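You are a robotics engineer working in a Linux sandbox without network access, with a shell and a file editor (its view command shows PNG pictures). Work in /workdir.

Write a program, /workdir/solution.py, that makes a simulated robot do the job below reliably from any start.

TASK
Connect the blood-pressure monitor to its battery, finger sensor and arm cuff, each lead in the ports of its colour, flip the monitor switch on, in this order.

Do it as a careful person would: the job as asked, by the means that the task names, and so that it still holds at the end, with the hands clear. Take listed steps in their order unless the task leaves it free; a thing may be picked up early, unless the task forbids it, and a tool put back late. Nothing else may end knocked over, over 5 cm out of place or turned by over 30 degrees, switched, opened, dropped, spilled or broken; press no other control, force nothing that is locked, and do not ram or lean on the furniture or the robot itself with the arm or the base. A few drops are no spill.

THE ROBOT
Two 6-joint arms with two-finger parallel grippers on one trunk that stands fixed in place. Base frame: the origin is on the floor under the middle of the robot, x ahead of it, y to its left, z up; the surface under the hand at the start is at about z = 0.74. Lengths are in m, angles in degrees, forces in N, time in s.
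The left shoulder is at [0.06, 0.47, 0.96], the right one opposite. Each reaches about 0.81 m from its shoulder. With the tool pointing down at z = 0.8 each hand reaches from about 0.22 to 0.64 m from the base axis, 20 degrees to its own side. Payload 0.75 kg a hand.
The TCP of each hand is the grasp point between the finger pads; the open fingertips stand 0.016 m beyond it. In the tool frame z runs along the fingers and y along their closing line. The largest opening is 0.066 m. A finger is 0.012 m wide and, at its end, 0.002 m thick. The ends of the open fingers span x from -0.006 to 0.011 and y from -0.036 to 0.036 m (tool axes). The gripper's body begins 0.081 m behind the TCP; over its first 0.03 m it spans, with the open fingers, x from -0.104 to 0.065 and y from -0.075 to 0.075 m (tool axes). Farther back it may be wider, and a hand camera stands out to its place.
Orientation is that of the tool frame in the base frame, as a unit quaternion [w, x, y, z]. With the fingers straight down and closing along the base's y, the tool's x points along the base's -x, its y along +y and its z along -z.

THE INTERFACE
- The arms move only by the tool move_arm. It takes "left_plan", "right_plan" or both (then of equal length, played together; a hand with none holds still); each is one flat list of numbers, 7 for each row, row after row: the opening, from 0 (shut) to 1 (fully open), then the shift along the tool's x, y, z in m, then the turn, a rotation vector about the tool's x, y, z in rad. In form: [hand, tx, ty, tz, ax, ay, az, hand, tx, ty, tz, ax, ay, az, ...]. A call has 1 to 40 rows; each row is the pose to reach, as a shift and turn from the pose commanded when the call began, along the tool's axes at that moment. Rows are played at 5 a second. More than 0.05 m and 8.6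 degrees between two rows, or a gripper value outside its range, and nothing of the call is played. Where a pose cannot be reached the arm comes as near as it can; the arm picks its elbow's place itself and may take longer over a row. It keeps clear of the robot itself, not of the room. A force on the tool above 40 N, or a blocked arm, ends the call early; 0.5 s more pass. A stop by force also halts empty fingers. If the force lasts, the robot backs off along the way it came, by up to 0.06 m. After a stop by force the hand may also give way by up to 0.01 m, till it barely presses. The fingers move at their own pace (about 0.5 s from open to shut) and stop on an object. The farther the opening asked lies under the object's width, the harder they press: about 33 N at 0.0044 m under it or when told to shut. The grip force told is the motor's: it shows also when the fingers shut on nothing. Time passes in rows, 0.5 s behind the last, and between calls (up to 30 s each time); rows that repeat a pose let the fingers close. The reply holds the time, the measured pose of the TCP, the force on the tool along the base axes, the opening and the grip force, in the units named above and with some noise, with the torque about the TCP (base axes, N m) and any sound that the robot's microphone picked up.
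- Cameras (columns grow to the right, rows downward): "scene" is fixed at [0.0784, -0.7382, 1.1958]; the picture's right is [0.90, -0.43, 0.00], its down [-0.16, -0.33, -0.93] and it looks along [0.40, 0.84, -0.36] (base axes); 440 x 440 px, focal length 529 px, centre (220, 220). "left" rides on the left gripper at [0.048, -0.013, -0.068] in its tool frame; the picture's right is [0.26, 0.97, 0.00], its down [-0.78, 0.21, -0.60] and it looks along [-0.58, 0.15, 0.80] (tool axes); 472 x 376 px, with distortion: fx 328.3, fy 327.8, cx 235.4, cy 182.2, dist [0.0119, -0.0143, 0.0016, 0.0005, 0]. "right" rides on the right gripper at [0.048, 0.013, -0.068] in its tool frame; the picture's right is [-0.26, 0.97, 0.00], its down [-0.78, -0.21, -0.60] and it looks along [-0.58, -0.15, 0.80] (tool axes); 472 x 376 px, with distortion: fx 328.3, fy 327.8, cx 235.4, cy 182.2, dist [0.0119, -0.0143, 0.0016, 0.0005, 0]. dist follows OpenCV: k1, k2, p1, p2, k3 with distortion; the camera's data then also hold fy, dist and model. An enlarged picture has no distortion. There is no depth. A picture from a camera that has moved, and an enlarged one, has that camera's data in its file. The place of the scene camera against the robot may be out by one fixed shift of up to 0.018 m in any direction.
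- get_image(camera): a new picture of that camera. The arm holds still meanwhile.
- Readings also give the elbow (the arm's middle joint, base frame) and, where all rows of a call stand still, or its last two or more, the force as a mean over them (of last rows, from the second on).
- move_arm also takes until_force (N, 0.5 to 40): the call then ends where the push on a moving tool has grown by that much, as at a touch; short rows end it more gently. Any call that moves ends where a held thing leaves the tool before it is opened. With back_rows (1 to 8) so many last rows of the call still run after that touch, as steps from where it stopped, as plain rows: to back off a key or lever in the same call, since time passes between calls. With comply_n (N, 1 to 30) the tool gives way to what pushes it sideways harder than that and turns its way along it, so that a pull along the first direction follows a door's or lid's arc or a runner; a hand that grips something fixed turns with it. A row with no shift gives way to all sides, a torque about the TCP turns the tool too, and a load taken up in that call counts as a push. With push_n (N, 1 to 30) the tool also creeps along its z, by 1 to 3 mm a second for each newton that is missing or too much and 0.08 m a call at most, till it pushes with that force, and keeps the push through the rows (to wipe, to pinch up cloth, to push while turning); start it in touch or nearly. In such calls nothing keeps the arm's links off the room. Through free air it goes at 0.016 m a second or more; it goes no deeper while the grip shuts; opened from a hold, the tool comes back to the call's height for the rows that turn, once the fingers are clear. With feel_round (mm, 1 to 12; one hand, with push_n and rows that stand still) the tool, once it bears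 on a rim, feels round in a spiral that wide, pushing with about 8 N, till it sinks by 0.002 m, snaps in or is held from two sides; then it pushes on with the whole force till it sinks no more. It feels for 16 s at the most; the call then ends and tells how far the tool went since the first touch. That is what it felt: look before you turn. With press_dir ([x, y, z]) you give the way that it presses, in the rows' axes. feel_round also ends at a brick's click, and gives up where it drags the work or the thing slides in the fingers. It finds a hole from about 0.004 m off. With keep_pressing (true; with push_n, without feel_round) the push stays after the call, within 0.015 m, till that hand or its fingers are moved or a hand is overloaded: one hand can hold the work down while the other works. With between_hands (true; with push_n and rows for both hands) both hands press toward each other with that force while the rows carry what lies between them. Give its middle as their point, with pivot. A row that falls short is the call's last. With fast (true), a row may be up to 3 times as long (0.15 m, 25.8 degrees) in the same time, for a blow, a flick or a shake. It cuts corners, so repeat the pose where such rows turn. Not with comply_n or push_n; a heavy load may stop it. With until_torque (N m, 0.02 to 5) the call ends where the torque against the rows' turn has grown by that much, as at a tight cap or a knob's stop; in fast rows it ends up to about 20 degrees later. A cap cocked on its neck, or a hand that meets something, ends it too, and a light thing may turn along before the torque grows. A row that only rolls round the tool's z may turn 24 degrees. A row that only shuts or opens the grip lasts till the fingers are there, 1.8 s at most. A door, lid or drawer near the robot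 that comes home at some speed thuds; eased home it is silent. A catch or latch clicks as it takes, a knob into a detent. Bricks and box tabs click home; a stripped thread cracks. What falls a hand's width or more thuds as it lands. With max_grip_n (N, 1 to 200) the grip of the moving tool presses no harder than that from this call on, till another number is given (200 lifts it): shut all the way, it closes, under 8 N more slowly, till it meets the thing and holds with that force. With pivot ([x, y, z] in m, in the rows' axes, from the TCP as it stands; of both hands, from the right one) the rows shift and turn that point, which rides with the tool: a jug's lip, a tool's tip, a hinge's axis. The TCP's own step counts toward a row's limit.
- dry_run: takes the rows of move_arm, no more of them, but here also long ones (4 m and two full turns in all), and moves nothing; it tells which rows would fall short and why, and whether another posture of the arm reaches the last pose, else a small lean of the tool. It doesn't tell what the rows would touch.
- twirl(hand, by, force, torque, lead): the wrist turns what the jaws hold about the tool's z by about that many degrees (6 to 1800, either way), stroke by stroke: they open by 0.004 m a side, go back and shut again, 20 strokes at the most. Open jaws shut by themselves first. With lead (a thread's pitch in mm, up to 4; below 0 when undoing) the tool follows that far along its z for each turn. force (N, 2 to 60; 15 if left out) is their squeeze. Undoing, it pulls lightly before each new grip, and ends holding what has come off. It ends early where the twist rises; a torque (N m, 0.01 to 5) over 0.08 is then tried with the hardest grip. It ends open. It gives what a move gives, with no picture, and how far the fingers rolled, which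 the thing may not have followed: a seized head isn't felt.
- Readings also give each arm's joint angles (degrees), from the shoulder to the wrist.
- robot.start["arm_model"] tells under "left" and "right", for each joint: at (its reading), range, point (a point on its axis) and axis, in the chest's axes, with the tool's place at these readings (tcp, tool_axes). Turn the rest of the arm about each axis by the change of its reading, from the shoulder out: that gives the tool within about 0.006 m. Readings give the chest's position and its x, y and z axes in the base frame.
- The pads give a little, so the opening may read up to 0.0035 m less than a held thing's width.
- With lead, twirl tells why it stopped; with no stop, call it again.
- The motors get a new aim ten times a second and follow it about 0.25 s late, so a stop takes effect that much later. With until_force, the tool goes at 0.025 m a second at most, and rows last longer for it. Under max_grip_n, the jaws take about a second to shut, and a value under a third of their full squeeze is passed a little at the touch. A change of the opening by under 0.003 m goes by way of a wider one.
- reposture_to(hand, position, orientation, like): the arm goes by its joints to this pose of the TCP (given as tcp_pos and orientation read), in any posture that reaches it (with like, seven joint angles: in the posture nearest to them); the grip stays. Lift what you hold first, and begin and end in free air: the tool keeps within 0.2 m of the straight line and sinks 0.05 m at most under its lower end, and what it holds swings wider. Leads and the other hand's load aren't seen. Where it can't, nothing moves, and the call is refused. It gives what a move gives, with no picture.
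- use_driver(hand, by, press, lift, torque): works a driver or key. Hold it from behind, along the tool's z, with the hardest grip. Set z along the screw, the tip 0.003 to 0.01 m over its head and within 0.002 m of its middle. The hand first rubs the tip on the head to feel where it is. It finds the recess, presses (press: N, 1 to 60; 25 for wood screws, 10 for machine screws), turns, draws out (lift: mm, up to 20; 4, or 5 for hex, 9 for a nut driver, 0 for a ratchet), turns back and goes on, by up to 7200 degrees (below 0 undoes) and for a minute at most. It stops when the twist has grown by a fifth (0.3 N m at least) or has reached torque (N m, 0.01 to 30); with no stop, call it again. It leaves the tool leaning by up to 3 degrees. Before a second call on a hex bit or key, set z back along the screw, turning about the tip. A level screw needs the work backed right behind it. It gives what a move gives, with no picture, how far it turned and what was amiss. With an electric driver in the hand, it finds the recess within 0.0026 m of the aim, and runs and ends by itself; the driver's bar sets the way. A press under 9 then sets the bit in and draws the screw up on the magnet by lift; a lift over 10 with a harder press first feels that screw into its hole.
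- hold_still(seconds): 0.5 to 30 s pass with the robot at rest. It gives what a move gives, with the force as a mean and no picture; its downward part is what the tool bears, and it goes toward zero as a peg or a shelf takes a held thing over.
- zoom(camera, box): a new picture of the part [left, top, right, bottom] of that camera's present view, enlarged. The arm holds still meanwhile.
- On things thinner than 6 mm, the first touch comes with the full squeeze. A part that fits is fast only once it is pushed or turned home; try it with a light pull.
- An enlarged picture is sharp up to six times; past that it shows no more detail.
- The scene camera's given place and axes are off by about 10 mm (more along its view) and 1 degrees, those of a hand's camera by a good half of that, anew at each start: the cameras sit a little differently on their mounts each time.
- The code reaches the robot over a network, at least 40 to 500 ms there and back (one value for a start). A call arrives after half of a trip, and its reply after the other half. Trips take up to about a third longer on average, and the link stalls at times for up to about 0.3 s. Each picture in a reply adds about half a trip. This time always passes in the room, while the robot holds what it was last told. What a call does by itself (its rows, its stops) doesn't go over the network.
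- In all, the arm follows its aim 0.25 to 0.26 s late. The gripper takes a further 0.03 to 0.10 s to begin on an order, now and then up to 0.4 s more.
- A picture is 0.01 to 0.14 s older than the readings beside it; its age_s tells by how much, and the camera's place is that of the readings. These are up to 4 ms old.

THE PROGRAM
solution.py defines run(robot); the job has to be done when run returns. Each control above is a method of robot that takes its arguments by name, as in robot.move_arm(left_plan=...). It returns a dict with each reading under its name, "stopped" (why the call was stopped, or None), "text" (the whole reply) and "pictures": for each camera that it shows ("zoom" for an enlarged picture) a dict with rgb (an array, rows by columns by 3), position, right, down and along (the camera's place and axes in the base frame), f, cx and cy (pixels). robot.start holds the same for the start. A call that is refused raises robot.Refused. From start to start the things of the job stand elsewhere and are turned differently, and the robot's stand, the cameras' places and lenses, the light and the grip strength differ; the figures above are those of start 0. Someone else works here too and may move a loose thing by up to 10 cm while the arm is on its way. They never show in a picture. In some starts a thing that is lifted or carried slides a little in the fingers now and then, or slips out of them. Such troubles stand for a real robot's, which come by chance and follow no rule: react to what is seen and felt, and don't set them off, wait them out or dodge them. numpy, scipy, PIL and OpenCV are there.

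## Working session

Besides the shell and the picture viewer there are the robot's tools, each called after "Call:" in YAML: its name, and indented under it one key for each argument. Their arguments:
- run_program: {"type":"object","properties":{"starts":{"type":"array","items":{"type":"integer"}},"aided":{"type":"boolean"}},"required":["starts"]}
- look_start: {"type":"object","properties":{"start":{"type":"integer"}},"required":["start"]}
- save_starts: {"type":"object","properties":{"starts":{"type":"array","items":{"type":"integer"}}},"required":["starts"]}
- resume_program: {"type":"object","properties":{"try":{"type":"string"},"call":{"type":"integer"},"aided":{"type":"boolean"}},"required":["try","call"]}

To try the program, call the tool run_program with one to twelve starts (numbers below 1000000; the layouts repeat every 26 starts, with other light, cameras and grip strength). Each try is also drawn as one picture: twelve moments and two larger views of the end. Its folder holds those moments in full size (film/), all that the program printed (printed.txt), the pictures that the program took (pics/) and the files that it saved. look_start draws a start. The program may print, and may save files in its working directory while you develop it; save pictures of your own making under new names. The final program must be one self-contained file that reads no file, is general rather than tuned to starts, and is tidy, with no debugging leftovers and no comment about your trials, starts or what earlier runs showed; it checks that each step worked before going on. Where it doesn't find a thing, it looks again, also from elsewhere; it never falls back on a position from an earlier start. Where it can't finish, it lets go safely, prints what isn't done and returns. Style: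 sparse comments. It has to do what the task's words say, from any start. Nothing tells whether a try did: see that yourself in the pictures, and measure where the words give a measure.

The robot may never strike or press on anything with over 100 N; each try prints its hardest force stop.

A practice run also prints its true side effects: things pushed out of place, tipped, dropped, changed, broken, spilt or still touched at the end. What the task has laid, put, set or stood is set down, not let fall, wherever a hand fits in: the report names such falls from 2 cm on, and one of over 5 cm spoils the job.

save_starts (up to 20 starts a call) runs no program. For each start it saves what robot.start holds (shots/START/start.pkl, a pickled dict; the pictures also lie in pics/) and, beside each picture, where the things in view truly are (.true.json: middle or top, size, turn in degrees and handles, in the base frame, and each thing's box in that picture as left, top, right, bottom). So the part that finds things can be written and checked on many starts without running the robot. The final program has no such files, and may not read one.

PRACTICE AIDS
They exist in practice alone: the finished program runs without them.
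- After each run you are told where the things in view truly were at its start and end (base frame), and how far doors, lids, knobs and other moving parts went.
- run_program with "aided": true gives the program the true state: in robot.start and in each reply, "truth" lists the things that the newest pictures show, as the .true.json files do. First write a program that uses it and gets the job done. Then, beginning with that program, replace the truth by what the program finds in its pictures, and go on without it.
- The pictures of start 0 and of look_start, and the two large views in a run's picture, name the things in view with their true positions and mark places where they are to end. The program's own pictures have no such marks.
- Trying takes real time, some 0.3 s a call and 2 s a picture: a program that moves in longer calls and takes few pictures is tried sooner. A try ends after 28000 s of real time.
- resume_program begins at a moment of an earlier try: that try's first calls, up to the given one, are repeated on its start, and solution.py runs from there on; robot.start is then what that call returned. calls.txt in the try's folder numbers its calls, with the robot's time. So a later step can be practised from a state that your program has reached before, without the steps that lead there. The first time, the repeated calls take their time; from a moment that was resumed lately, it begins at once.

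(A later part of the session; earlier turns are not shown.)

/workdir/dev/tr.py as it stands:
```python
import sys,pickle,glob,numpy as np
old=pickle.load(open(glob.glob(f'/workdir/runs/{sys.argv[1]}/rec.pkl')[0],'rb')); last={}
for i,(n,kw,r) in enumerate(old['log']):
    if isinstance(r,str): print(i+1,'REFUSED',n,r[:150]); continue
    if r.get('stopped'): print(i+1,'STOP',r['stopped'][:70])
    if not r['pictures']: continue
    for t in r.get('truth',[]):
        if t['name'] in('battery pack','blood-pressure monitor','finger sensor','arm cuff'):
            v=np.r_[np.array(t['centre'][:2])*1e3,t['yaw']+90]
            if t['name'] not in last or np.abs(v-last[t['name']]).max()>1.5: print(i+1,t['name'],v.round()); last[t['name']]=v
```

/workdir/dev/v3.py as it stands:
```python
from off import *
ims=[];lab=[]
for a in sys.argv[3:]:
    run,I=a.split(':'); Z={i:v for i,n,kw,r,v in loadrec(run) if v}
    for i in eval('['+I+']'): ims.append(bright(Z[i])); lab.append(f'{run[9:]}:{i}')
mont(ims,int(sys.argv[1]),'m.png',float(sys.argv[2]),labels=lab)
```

Call:
run_program:
  starts: [0,11,20,23,5,14]
  aided: true

```text
start 0: the program ran to its end; ended at 799 s after 609 calls; force stops 0; side effects: none; picture: runs/024_start0/film.png
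truly, at the start (base frame, m): orange lead middle [0.326, 0.118, 0.748]; orange plug middle [0.47, 0.099, 0.747], turned -110.0 degrees; orange plug middle [0.449, 0.042, 0.747], turned -110.0 degrees; black lead middle [0.262, 0.1, 0.743]; black plug middle [0.348, 0.201, 0.747], turned -54.0 degrees; black plug middle [0.384, 0.152, 0.747], turned -54.0 degrees; blue lead middle [0.319, -0.26, 0.743]; blue plug middle [0.448, -0.22, 0.746], turned -85.0 degrees; blue plug middle [0.453, -0.28, 0.746], turned -85.0 degrees; monitor switch middle [0.57, -0.014, 0.915], turned to -10.0 degrees (shut -10.0, open 10.0); finger sensor middle [0.555, -0.122, 0.798], turned -105.0 degrees; blood-pressure monitor middle [0.6, 0.07, 0.843], turned -90.0 degrees; arm cuff middle [0.593, -0.279, 0.854], turned -91.0 degrees; battery pack middle [0.571, 0.289, 0.808], turned -79.0 degrees
truly, at the end (base frame, m): orange lead middle [0.412, -0.099, 0.769]; orange plug middle [0.53, 0.07, 0.785], turned -90.0 degrees; orange plug middle [0.524, -0.278, 0.785], turned -91.0 degrees; black lead middle [0.392, 0.175, 0.756]; black plug middle [0.52, 0.145, 0.785], turned -90.0 degrees; blue lead middle [0.373, -0.044, 0.762]; blue plug middle [0.523, -0.005, 0.785], turned -90.0 degrees; blue plug middle [0.48, -0.102, 0.785], turned -105.0 degrees; monitor switch middle [0.57, -0.014, 0.915], turned to -10.0 degrees (shut -10.0, open 10.0); arm cuff middle [0.593, -0.279, 0.854], turned -91.0 degrees; float dome middle [0.425, 0.46, 0.757], turned 90.0 degrees; battery pack middle [0.571, 0.289, 0.808], turned -79.0 degrees; finger sensor middle [0.555, -0.122, 0.798], turned -105.0 degrees; control knob middle [0.335, 0.515, 0.749], turned 90.0 degrees; blood-pressure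 monitor middle [0.6, 0.07, 0.843], turned -90.0 degrees; water float middle [0.425, 0.53, 0.752], turned -90.0 degrees
truly, parts that move: monitor switch turns from -10 (shut) to 10 (open) degrees: -10 at the start, -10 to -10 on the way, -10 at the end
Not done: monitor switch (the switch is not seen to be on)
321 MISS blue
369 CROSSED [1.8 9.8 0. ]
396 CROSSED [ 8.7 -4.9  0. ]
572 FAILED switch switch not clear
584 FAILED switch switch not clear
596 FAILED switch switch not clear
608 FAILED switch switch not clear

start 11: the program ran to its end; ended at 610 s after 551 calls; force stops 1, the hardest at 40 N; side effects: none; picture: runs/024_start11/film.png
truly, at the start (base frame, m): orange lead middle [0.295, -0.027, 0.743]; orange plug middle [0.417, 0.047, 0.747], turned -71.0 degrees; orange plug middle [0.436, -0.01, 0.747], turned -71.0 degrees; black lead middle [0.335, 0.158, 0.743]; black plug middle [0.467, 0.167, 0.747], turned -99.0 degrees; black plug middle [0.457, 0.108, 0.747], turned -99.0 degrees; blue lead middle [0.302, -0.208, 0.743]; blue plug middle [0.437, -0.2, 0.746], turned -99.0 degrees; blue plug middle [0.427, -0.259, 0.746], turned -99.0 degrees; monitor switch middle [0.563, -0.007, 0.915], turned to -10.0 degrees (shut -10.0, open 10.0); blood-pressure monitor middle [0.593, 0.078, 0.843], turned -90.0 degrees; battery pack middle [0.563, 0.284, 0.808], turned -99.0 degrees; finger sensor middle [0.567, -0.112, 0.798], turned -84.0 degrees; float dome middle [0.425, 0.46, 0.757], turned 90.0 degrees; arm cuff middle [0.586, -0.271, 0.854], turned -94.0 degrees
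truly, at the end (base frame, m): orange lead middle [0.408, -0.087, 0.763]; orange plug middle [0.528, 0.08, 0.785], turned -90.0 degrees; orange plug middle [0.517, -0.266, 0.785], turned -94.0 degrees; black lead middle [0.376, 0.228, 0.757]; black plug middle [0.484, 0.296, 0.785], turned -98.0 degrees; black plug middle [0.519, 0.156, 0.784], turned -92.0 degrees; blue lead middle [0.377, -0.063, 0.759]; blue plug middle [0.52, 0.005, 0.785], turned -91.0 degrees; blue plug middle [0.491, -0.12, 0.785], turned -84.0 degrees; monitor switch middle [0.567, -0.006, 0.915], turned to 10.0 degrees (shut -10.0, open 10.0); arm cuff middle [0.586, -0.271, 0.854], turned -94.0 degrees; battery pack middle [0.563, 0.284, 0.808], turned -99.0 degrees; finger sensor middle [0.567, -0.112, 0.798], turned -84.0 degrees; filter cover middle [0.52, 0.48, 0.752], turned 90.0 degrees; blood-pressure monitor middle [0.599, 0.079, 0.843], turned -91.0 degrees
truly, parts that move: monitor switch turns from -10 (shut) to 10 (open) degrees: -10 at the start, -10 to 10 on the way, 10 at the end
256 CROSSED [8.2 5.7 0. ]
348 CROSSED [-4.7  8.8  0. ]
375 CROSSED [-9.9 -1.3  0. ]
429 MISS orange
549 taken ALL

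start 20: the program ran to its end; ended at 621 s after 544 calls; force stops 0; side effects: none; picture: runs/024_start20/film.png
truly, at the start (base frame, m): orange lead middle [0.304, -0.08, 0.743]; orange plug middle [0.405, 0.021, 0.747], turned -57.0 degrees; orange plug middle [0.437, -0.03, 0.747], turned -57.0 degrees; black lead middle [0.276, 0.145, 0.743]; black plug middle [0.393, 0.207, 0.747], turned -75.0 degrees; black plug middle [0.409, 0.149, 0.747], turned -75.0 degrees; blue lead middle [0.279, -0.248, 0.743]; blue plug middle [0.411, -0.222, 0.746], turned -91.0 degrees; blue plug middle [0.41, -0.281, 0.746], turned -91.0 degrees; monitor switch middle [0.547, -0.026, 0.915], turned to -10.0 degrees (shut -10.0, open 10.0); arm cuff middle [0.6, -0.28, 0.854], turned -90.0 degrees; finger sensor middle [0.583, -0.139, 0.798], turned -87.0 degrees; blood-pressure monitor middle [0.584, 0.055, 0.843], turned -95.0 degrees
truly, at the end (base frame, m): orange lead middle [0.41, -0.109, 0.762]; orange plug middle [0.516, 0.061, 0.785], turned -94.0 degrees; orange plug middle [0.531, -0.28, 0.785], turned -90.0 degrees; black lead middle [0.388, 0.207, 0.759]; black plug middle [0.52, 0.28, 0.785], turned -89.0 degrees; black plug middle [0.511, 0.137, 0.785], turned -94.0 degrees; blue lead middle [0.377, -0.089, 0.76]; blue plug middle [0.501, -0.013, 0.785], turned -94.0 degrees; blue plug middle [0.509, -0.147, 0.785], turned -86.0 degrees; monitor switch middle [0.547, -0.027, 0.915], turned to 10.0 degrees (shut -10.0, open 10.0); float dome middle [0.425, 0.46, 0.757], turned 90.0 degrees; arm cuff middle [0.6, -0.28, 0.854], turned -90.0 degrees; control knob middle [0.335, 0.515, 0.749], turned 90.0 degrees; finger sensor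 middle [0.587, -0.14, 0.798], turned -85.0 degrees; battery pack middle [0.6, 0.28, 0.808], turned -90.0 degrees; blood-pressure monitor middle [0.584, 0.055, 0.843], turned -95.0 degrees
truly, parts that move: monitor switch turns from -10 (shut) to 10 (open) degrees: -10 at the start, -10 to 10 on the way, 10 at the end
253 CROSSED [9.4 3.4 0. ]
427 FAILED orange plug not clear
543 taken ALL

start 23: the program ran to its end; ended at 692 s after 512 calls; force stops 0; side effects: none; picture: runs/024_start23/film.png
truly, at the start (base frame, m): orange lead middle [0.307, -0.055, 0.743]; orange plug middle [0.449, -0.046, 0.747], turned -99.0 degrees; orange plug middle [0.44, -0.105, 0.747], turned -99.0 degrees; black lead middle [0.269, 0.185, 0.743]; black plug middle [0.399, 0.205, 0.747], turned -94.0 degrees; black plug middle [0.395, 0.145, 0.747], turned -94.0 degrees; blue lead middle [0.277, -0.247, 0.743]; blue plug middle [0.379, -0.159, 0.746], turned -62.0 degrees; blue plug middle [0.407, -0.212, 0.746], turned -62.0 degrees; monitor switch middle [0.544, -0.011, 0.915], turned to -10.0 degrees (shut -10.0, open 10.0); arm cuff middle [0.583, -0.277, 0.854], turned -89.0 degrees; finger sensor middle [0.589, -0.117, 0.798], turned -95.0 degrees; blood-pressure monitor middle [0.576, 0.073, 0.843], turned -92.0 degrees
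truly, at the end (base frame, m): orange lead middle [0.401, -0.101, 0.762]; orange plug middle [0.507, 0.075, 0.785], turned -91.0 degrees; orange plug middle [0.514, -0.279, 0.785], turned -89.0 degrees; black lead middle [0.376, 0.209, 0.76]; black plug middle [0.509, 0.281, 0.785], turned -85.0 degrees; black plug middle [0.5, 0.15, 0.785], turned -92.0 degrees; blue lead middle [0.376, -0.063, 0.76]; blue plug middle [0.497, 0.0, 0.785], turned -92.0 degrees; blue plug middle [0.513, -0.11, 0.785], turned -95.0 degrees; monitor switch middle [0.544, -0.011, 0.915], turned to -10.0 degrees (shut -10.0, open 10.0); arm cuff middle [0.583, -0.277, 0.854], turned -89.0 degrees; battery pack middle [0.588, 0.287, 0.808], turned -86.0 degrees; blood-pressure monitor middle [0.577, 0.073, 0.843], turned -92.0 degrees; finger sensor middle [0.589, -0.117, 0.798], turned -95.0 degrees
truly, parts that move: monitor switch turns from -10 (shut) to 10 (open) degrees: -10 at the start, -10 to -10 on the way, -10 at the end
Not done: monitor switch (the switch is not seen to be on)
475 FAILED switch switch not clear
487 FAILED switch switch not clear
499 FAILED switch switch not clear
511 FAILED switch switch not clear

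start 5: the program ran to its end; ended at 1110 s after 835 calls; force stops 1, the hardest at 40 N; side effects: none; picture: runs/024_start5/film.png
truly, at the start (base frame, m): orange lead middle [0.318, 0.064, 0.744]; orange plug middle [0.454, 0.022, 0.747], turned -119.0 degrees; orange plug middle [0.425, -0.031, 0.747], turned -119.0 degrees; black lead middle [0.296, 0.157, 0.744]; black plug middle [0.417, 0.211, 0.747], turned -78.0 degrees; black plug middle [0.429, 0.154, 0.747], turned -81.0 degrees; blue lead middle [0.298, -0.148, 0.743]; blue plug middle [0.431, -0.169, 0.746], turned -112.0 degrees; blue plug middle [0.408, -0.225, 0.746], turned -112.0 degrees; monitor switch middle [0.57, -0.014, 0.915], turned to -10.0 degrees (shut -10.0, open 10.0); blood-pressure monitor middle [0.6, 0.07, 0.843], turned -90.0 degrees; battery pack middle [0.577, 0.277, 0.808], turned -86.0 degrees; finger sensor middle [0.554, -0.131, 0.798], turned -95.0 degrees; arm cuff middle [0.584, -0.28, 0.854], turned -88.0 degrees; float dome middle [0.425, 0.46, 0.757], turned 90.0 degrees
truly, at the end (base frame, m): orange lead middle [0.348, 0.06, 0.752]; orange plug middle [0.532, 0.07, 0.785], turned -90.0 degrees; orange plug middle [0.421, -0.045, 0.747], turned -116.0 degrees; black lead middle [0.407, 0.156, 0.767]; black plug middle [0.497, 0.271, 0.784], turned -85.0 degrees; black plug middle [0.52, 0.145, 0.785], turned -91.0 degrees; blue lead middle [0.378, -0.077, 0.762]; blue plug middle [0.524, -0.005, 0.785], turned -89.0 degrees; blue plug middle [0.492, -0.152, 0.785], turned -88.0 degrees; monitor switch middle [0.571, -0.014, 0.915], turned to -10.0 degrees (shut -10.0, open 10.0); arm cuff middle [0.584, -0.28, 0.854], turned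 -88.0 degrees; battery pack middle [0.577, 0.277, 0.808], turned -86.0 degrees; finger sensor middle [0.57, -0.149, 0.798], turned -87.0 degrees; blood-pressure monitor middle [0.601, 0.07, 0.843], turned -90.0 degrees
truly, parts that move: monitor switch turns from -10 (shut) to 10 (open) degrees: -10 at the start, -10 to -10 on the way, -10 at the end
Not done: orange lead to the arm cuff, monitor switch (the orange lead would not go in)
 41 FAILED black plug slid in the fingers
208 FAILED stow stopped on the way
293 MISS blue
402 MISS blue
437 MISS blue
470 MISS blue
504 MISS blue
513 FAILED blue plug would not go home
579 MISS blue
626 CROSSED [7.8 6.3 0. ]
651 CROSSED [-0.1 10.   0. ]
772 FAILED orange pose out of reach
781 FAILED orange pose out of reach
790 FAILED orange pose out of reach
799 FAILED orange pose out of reach
808 FAILED orange pose out of reach
812 CROSSED [8.1 5.9 0. ]

start 14: the program ran to its end; ended at 791 s after 571 calls; force stops 2, the hardest at 40 N; side effects: none; picture: runs/024_start14/film.png
truly, at the start (base frame, m): orange lead middle [0.314, -0.052, 0.743]; orange plug middle [0.413, 0.05, 0.747], turned -56.0 degrees; orange plug middle [0.446, 0.001, 0.747], turned -56.0 degrees; black lead middle [0.344, 0.137, 0.743]; black plug middle [0.449, 0.217, 0.747], turned -65.0 degrees; black plug middle [0.474, 0.163, 0.747], turned -65.0 degrees; blue lead middle [0.291, -0.291, 0.743]; blue plug middle [0.413, -0.235, 0.746], turned -78.0 degrees; blue plug middle [0.426, -0.293, 0.746], turned -78.0 degrees; monitor switch middle [0.564, -0.003, 0.915], turned to -10.0 degrees (shut -10.0, open 10.0); arm cuff middle [0.567, -0.27, 0.854], turned -97.0 degrees; blood-pressure monitor middle [0.589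, 0.083, 0.843], turned -87.0 degrees; finger sensor middle [0.59, -0.101, 0.798], turned -92.0 degrees
truly, at the end (base frame, m): orange lead middle [0.37, -0.035, 0.755]; orange plug middle [0.44, 0.025, 0.748], turned -64.0 degrees; orange plug middle [0.51, 0.057, 0.785], turned -78.0 degrees; black lead middle [0.374, 0.177, 0.758]; black plug middle [0.502, 0.272, 0.785], turned -74.0 degrees; black plug middle [0.474, 0.13, 0.747], turned -89.0 degrees; blue lead middle [0.394, -0.093, 0.76]; blue plug middle [0.518, -0.018, 0.785], turned -77.0 degrees; blue plug middle [0.522, -0.104, 0.785], turned -90.0 degrees; monitor switch middle [0.566, -0.017, 0.915], turned to -10.0 degrees (shut -10.0, open 10.0); arm cuff middle [0.567, -0.27, 0.854], turned -97.0 degrees; battery pack middle [0.581, 0.291, 0.808], turned -77.0 degrees; blood-pressure monitor middle [0.577, 0.072, 0.843], turned -78.0 degrees; finger sensor middle [0.599, -0.104, 0.798], turned -90.0 degrees
truly, parts that move: monitor switch turns from -10 (shut) to 10 (open) degrees: -10 at the start, -10 to -10 on the way, -10 at the end
Not done: orange lead to the arm cuff, monitor switch (the orange lead would not go in)
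351 CROSSED [-0.5 10.   0. ]
495 FAILED orange stopped on the way
513 FAILED orange plug not clear
545 FAILED orange pose out of reach
551 FAILED orange pose out of reach
557 FAILED orange pose out of reach
563 FAILED orange pose out of reach
569 FAILED orange pose out of reach
```

```bash
cd /workdir; ls runs | tail -7
```

```text
023_start0
024_start0
024_start11
024_start14
024_start20
024_start23
024_start5
```

```bash
cd /workdir/dev; tail -32 ../runs/024_start0/notes.txt | head -14; python3 v3.py 4 0.85 024_start0:562,564,565,566,568 024_start23:465,467,468,469,471 2>&1 | tail -1; grep -n "get_image\|zoom" ../runs/024_start0/calls.txt | sed -n '/^56[0-9]/p' | cut -c1-120 | head
```

```text
540   feed 2.6 [0.  0.4 0.4] 0.6 [-9.6 -3.6  5.6]
541   feed 3.6 [0.  0.3 0.2] 0.3 [-10.9  -4.9   5.8]
542   feed 4.8 [0.  0.3 0.1] 0.0 [-8.2 -3.3  6.7]
543   push 2 6.8 [0.  0.5 0.4] [-12.6  -4.8   3.4] 
544   push 2 8.5 [0.  0.7 0. ] [-12.6  -3.7   6.1] 
545   push 2 9.0 [ 0.   0.8 -0.1] [-14.2  -4.8   6.7] 
546   push 5 9.7 [ 0.   0.5 -0.1] [-12.7  -3.1   6.5] 
547   push 8 11.8 [0.  0.4 0.2] [-14.8  -4.    3.9] 
548   push 8 14.2 [0.  0.6 0.2] [-13.6  -4.6   5.6] 
549   push 8 16.0 [0.  0.4 0.1] [-16.5  -5.2   4.6] 
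550   push 8 16.9 [ 0.   0.5 -0. ] [-21.4  -6.    5.1] 
551   push 11 17.8 [ 0.   0.8 -0.1] [-23.2  -5.3   5.9] 
552   push 14 19.6 [ 0.   0.4 -0.1] [-21.9  -4.9   4.5] 
553   push 14 22.1 [ 0.   0.6 -0.1] [-22.5  -4.2   3.3] 
KeyError: 562
563:563 743.0 s get_image
565:565 746.3 s zoom
566:566 746.7 s get_image
568:568 748.6 s zoom
569:569 749.0 s get_image
```

```bash
cd /workdir/dev; grep "get_image\|zoom" ../runs/024_start23/calls.txt | awk '$1>462 && $1<476' | cut -c1-40; python3 v3.py 4 0.85 024_start0:563,565,566,568 024_start23:466,468,469,471; grep rocker ../runs/024_start{0,23,11,20}/notes.txt | cut -c1-150 | awk 'NR<4 || /start(11|20)/ || NR==13'
```

```text
466 634.2 s get_image
468 637.4 s zoom
469 637.9 s get_image
471 639.8 s zoom
472 640.3 s get_image
474 642.5 s zoom
475 643.0 s get_image
../runs/024_start0/notes.txt:566 rocker None
../runs/024_start0/notes.txt:569 rocker None
../runs/024_start0/notes.txt:572 rocker None
../runs/024_start23/notes.txt:469 rocker None
../runs/024_start11/notes.txt:537 rocker (array([569.3,   0.7, 916.9]), array([  3. , -10.4,  56.3]), np.float64(-0.006910599216254692))
../runs/024_start11/notes.txt:541 rocker None
../runs/024_start11/notes.txt:549 rocker (array([568.2,  -3. , 917.8]), array([ 0.3,  9.1, 56.6]), np.float64(-0.0099046828160471))
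../runs/024_start20/notes.txt:511 rocker (array([556.4, -33.7, 915.2]), array([-4.6, -5.4, 56.9]), np.float64(-0.007292652181559276))
../runs/024_start20/notes.txt:514 rocker (array([557.3, -32.7, 916.8]), array([-4.3, -4.7, 56.9]), np.float64(-0.006974270873893934))
../runs/024_start20/notes.txt:527 rocker (array([555.5, -32.9, 915.5]), array([-4.5, -5.5, 56.9]), np.float64(-0.007387824049905691))
../runs/024_start20/notes.txt:532 rocker (array([556. , -33.2, 915.2]), array([-4.7, -5.3, 56.9]), np.float64(-0.007362637794715645))
../runs/024_start20/notes.txt:535 rocker (array([557.5, -32.6, 916.6]), array([-4. , -4.9, 57. ]), np.float64(-0.00722523173581227))
../runs/024_start20/notes.txt:543 rocker (array([554.9, -35.3, 915. ]), array([-5.9, 13.9, 55.3]), np.float64(-0.010638762003155066))
```

View /workdir/dev/m.png

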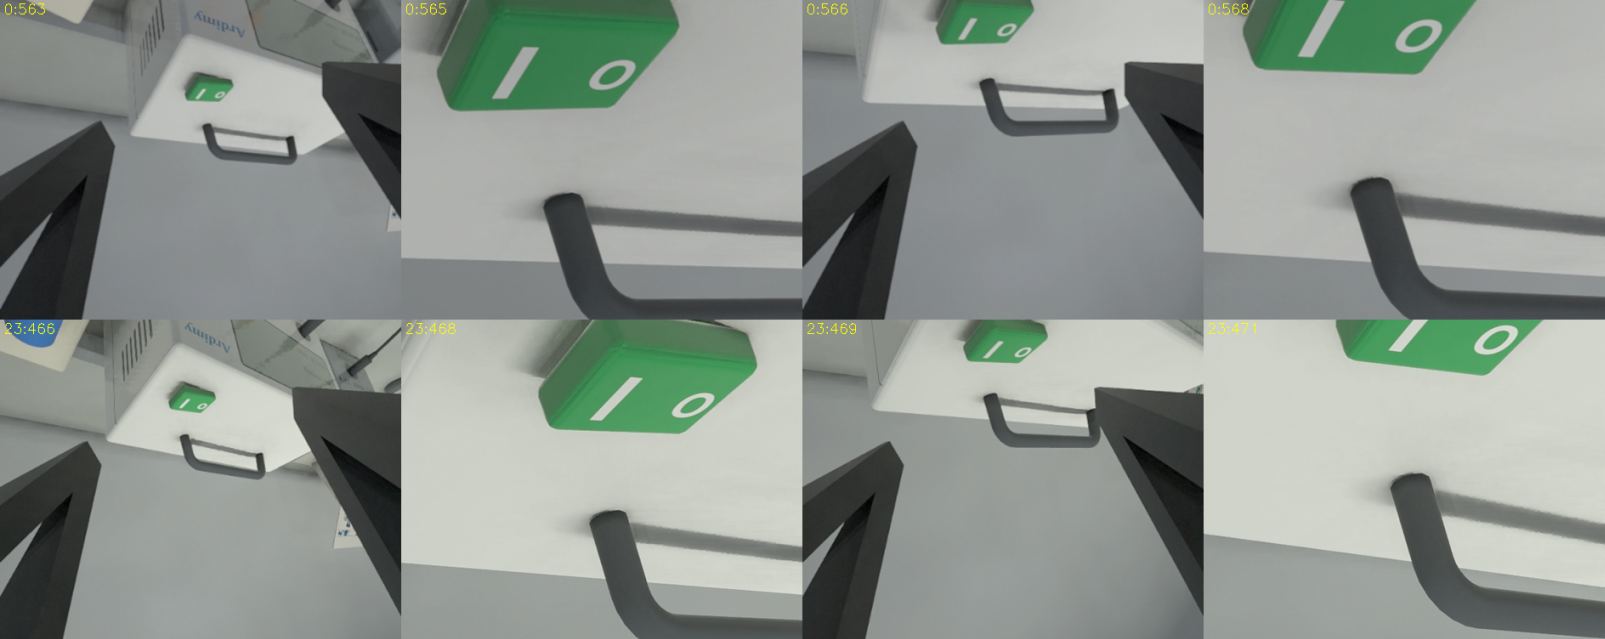

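```bash
cd /workdir/dev; grep press ../runs/024_start{11,20}/notes.txt | cut -c13-120; for s in 11 5 14; do python3 tr.py 024_start$s | cut -c1-200; done; grep -vE "feed|push|track|aim|port |plug \[" ../runs/024_start14/notes.txt | sed -n '/== blue/,$p' | cut -c1-130 | grep -v held | head -50
```

```text
start11/notes.txt:542   press -0.009 [-1.2 -1.   6.6] [0.5 0.3 5.8] 
start11/notes.txt:543   press -0.006 [-0.6 -0.4  3.5] [4.1 4.2 6.6] 
start11/notes.txt:544   press -0.003 [1.3 0.6 5.1] [-11.7  -9.6   1.2] 
start11/notes.txt:545   press 0.0 [-0.  -0.4  0.8] [-6.5 -6.   5.4] heard: click
start20/notes.txt:515   press -0.009 [-2.   0.5  5. ] [2.7 2.5 6.2] 
start20/notes.txt:516   press -0.006 [1.2 0.6 6.6] [-10.5  -8.2   1.5] 
start20/notes.txt:517   press -0.003 [-1.4  0.   2.9] [16.7 15.7 -2. ] 
start20/notes.txt:518   press 0.0 [0.6 0.5 2.7] [-12.4 -12.2   1.7] 
start20/notes.txt:519   press 0.003 [0.2 2.3 2.3] [ 5.3  4.5 10.3] 
start20/notes.txt:520   press 0.006 [0.1 3.9 2.1] [10.3 10.1 11.6] 
start20/notes.txt:521   press 0.009 [0.8 2.8 1.9] [ 1.9  2.2 10.5] 
start20/notes.txt:522   press 0.012 [1.2 4.5 1.9] [ 1.8  3.6 13.1] 
start20/notes.txt:523   press 0.015 [0.2 5.  2.1] [-7.8 -4.6  9. ] 
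start20/notes.txt:536   press -0.009 [-0.6 -0.8  5.3] [1.7 1.7 6.6] 
start20/notes.txt:537   press -0.006 [-0.6 -1.   4.2] [6.5 4.8 4. ] 
start20/notes.txt:538   press -0.003 [0.4 0.4 4.8] [-13.8 -11.7   1.1] 
start20/notes.txt:539   press 0.0 [-0.4  0.8  1.7] [10.6  7.4 11.1] heard: click
3 battery pack [563. 284.  -9.]
3 arm cuff [ 586. -271.   -4.]
3 finger sensor [ 567. -112.    6.]
3 blood-pressure monitor [593.  78.   0.]
454 STOP stopped in row 2 (left hand): the force on the tool passed its limit a
468 blood-pressure monitor [599.  79.  -1.]
3 arm cuff [ 584. -280.    2.]
3 finger sensor [ 554. -131.   -5.]
3 battery pack [577. 277.   4.]
3 blood-pressure monitor [600.  70.   0.]
206 STOP stopped in row 2 (left hand): the held thing left the tool; the comman
290 STOP stopped in row 2 (right hand): the force on the tool passed its limit 
405 finger sensor [ 563. -139.   -1.]
582 finger sensor [ 558. -146.    1.]
626 finger sensor [ 570. -149.    3.]
3 arm cuff [ 567. -270.   -7.]
3 battery pack [582. 292.  10.]
3 blood-pressure monitor [589.  83.   3.]
3 finger sensor [ 590. -101.   -2.]
267 STOP stopped in row 2 (right hand): the force on the tool passed its limit 
351 finger sensor [ 599. -104.    0.]
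489 STOP stopped in row 14 (left hand): the force on the tool passed its limit 
499 blood-pressure monitor [577.  72.  12.]
499 battery pack [581. 291.  13.]
200 == blue
202 loose blue -0.27 ([442, -238, 747], 17) ([462, -297, 747], 16)
202 cover 0.0
211 plugs ([405, -204, 744], 24) ([425, -263, 748], 21)
213 plugs ([407, -199, 746], 21) ([433, -257, 750], 19)
224 lying [ 5.5  0.  11.4] 44.4
270 == blue
274 loose blue -0.3 ([459, -293, 747], -47)
274 cover 0.04
283 plugs ([445, -281, 757], -50)
294 lying [ 5.   0.  11.2] 45.0
346 == orange
351 loose orange 0.02 ([409, 99, 747], 14) ([383, -43, 747], -4)
351 cover 0.08
351 CROSSED [-0.5 10.   0. ]
355 plugs ([417, 78, 741], 11)
357 plugs ([418, 80, 739], 12)
365 lying [ 4.9 -0.  10.9] 45.0
366 move left [406.9 149.8 747. ] 0 [ -2.9 -23.7  -1.2]
373 == orange
377 loose orange 0.03 ([383, -43, 747], -5)
379 loose orange 0.08 ([408, 147, 747], 22)
382 loose orange -0.02 ([409, -53, 747], -5)
385 loose orange 0.26
387 loose orange 0.08 ([408, 147, 747], 22)
390 loose orange -0.08 ([406, -53, 747], -2)
392 loose orange -0.26 ([384, -60, 747], 3)
392 cover 0.0
402 plugs ([389, -59, 742], -6)
409 lying [ 4.7  0.  10.7] 44.8
457 == orange
462 loose orange -0.04
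465 loose orange 0.01
468 loose orange -0.09
471 loose orange 0.26
473 loose orange 0.08 ([404, 147, 747], 10)
477 plugs ([454, 133, 723], 9)
479 plugs ([409, 127, 743], 8)
486 lying [ 4.7  0.  11.2] 44.9
487 move left [390. -60. 747.] -14 [  1.5 -20.   -1.5]
495 FAILED orange stopped on the way
495 == orange
499 loose orange 0.15
501 loose orange 0.2 ([409, 141, 747], 37)
505 plugs ([439, 150, 725], 37)
513 FAILED orange plug not clear
513 == orange
518 loose orange 0.14 ([410, 145, 747], 42)
522 plugs ([419, 132, 742], 40)
530 lying [ 4.7  0.  10.3] 45.7
```

```bash
cd /workdir; wc -l dev/*.py; ls
```

```text
    12 dev/a1.py
    15 dev/a2.py
    15 dev/a3.py
    70 dev/a4.py
    16 dev/a5.py
    80 dev/base.py
    28 dev/ds.py
    13 dev/dsl.py
     7 dev/e1.py
    31 dev/f1.py
    10 dev/f2.py
    25 dev/f3.py
    15 dev/f4.py
    12 dev/f5.py
    13 dev/f6.py
    12 dev/f7.py
    12 dev/h1.py
     9 dev/h2.py
    35 dev/ins.py
    10 dev/j1.py
     8 dev/k1.py
    27 dev/k2.py
    17 dev/k3.py
     5 dev/lastpics.py
    17 dev/lay.py
    63 dev/lib_hand.py
   266 dev/lib_motion.py
   428 dev/lib_vision.py
   412 dev/lib_vision_v3.py
   594 dev/main.py
   404 dev/main_v2.py
   530 dev/main_v3.py
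    13 dev/mont.py
    73 dev/newfit.py
    11 dev/o1.py
    28 dev/o2.py
     4 dev/o3.py
     7 dev/o4.py
    50 dev/off.py
     8 dev/p1.py
    14 dev/pp.py
    15 dev/q1.py
    19 dev/r1.py
    34 dev/r2.py
    14 dev/r3.py
     9 dev/r4.py
    63 dev/rec.py
    10 dev/replay.py
    15 dev/s1.py
    37 dev/s2.py
    15 dev/sl.py
     4 dev/sn.py
    16 dev/summ.py
    30 dev/t1.py
    50 dev/t2.py
    60 dev/t3.py
    60 dev/t4.py
    46 dev/t5.py
     5 dev/t6.py
    17 dev/top.py
    10 dev/tr.py
    10 dev/tx.py
    26 dev/util.py
     3 dev/v1.py
     8 dev/v2.py
     6 dev/v3.py
     8 dev/v4.py
    22 dev/x1.py
  4031 total
__pycache__
dev
pics
runs
shots
solution.py
start0
```

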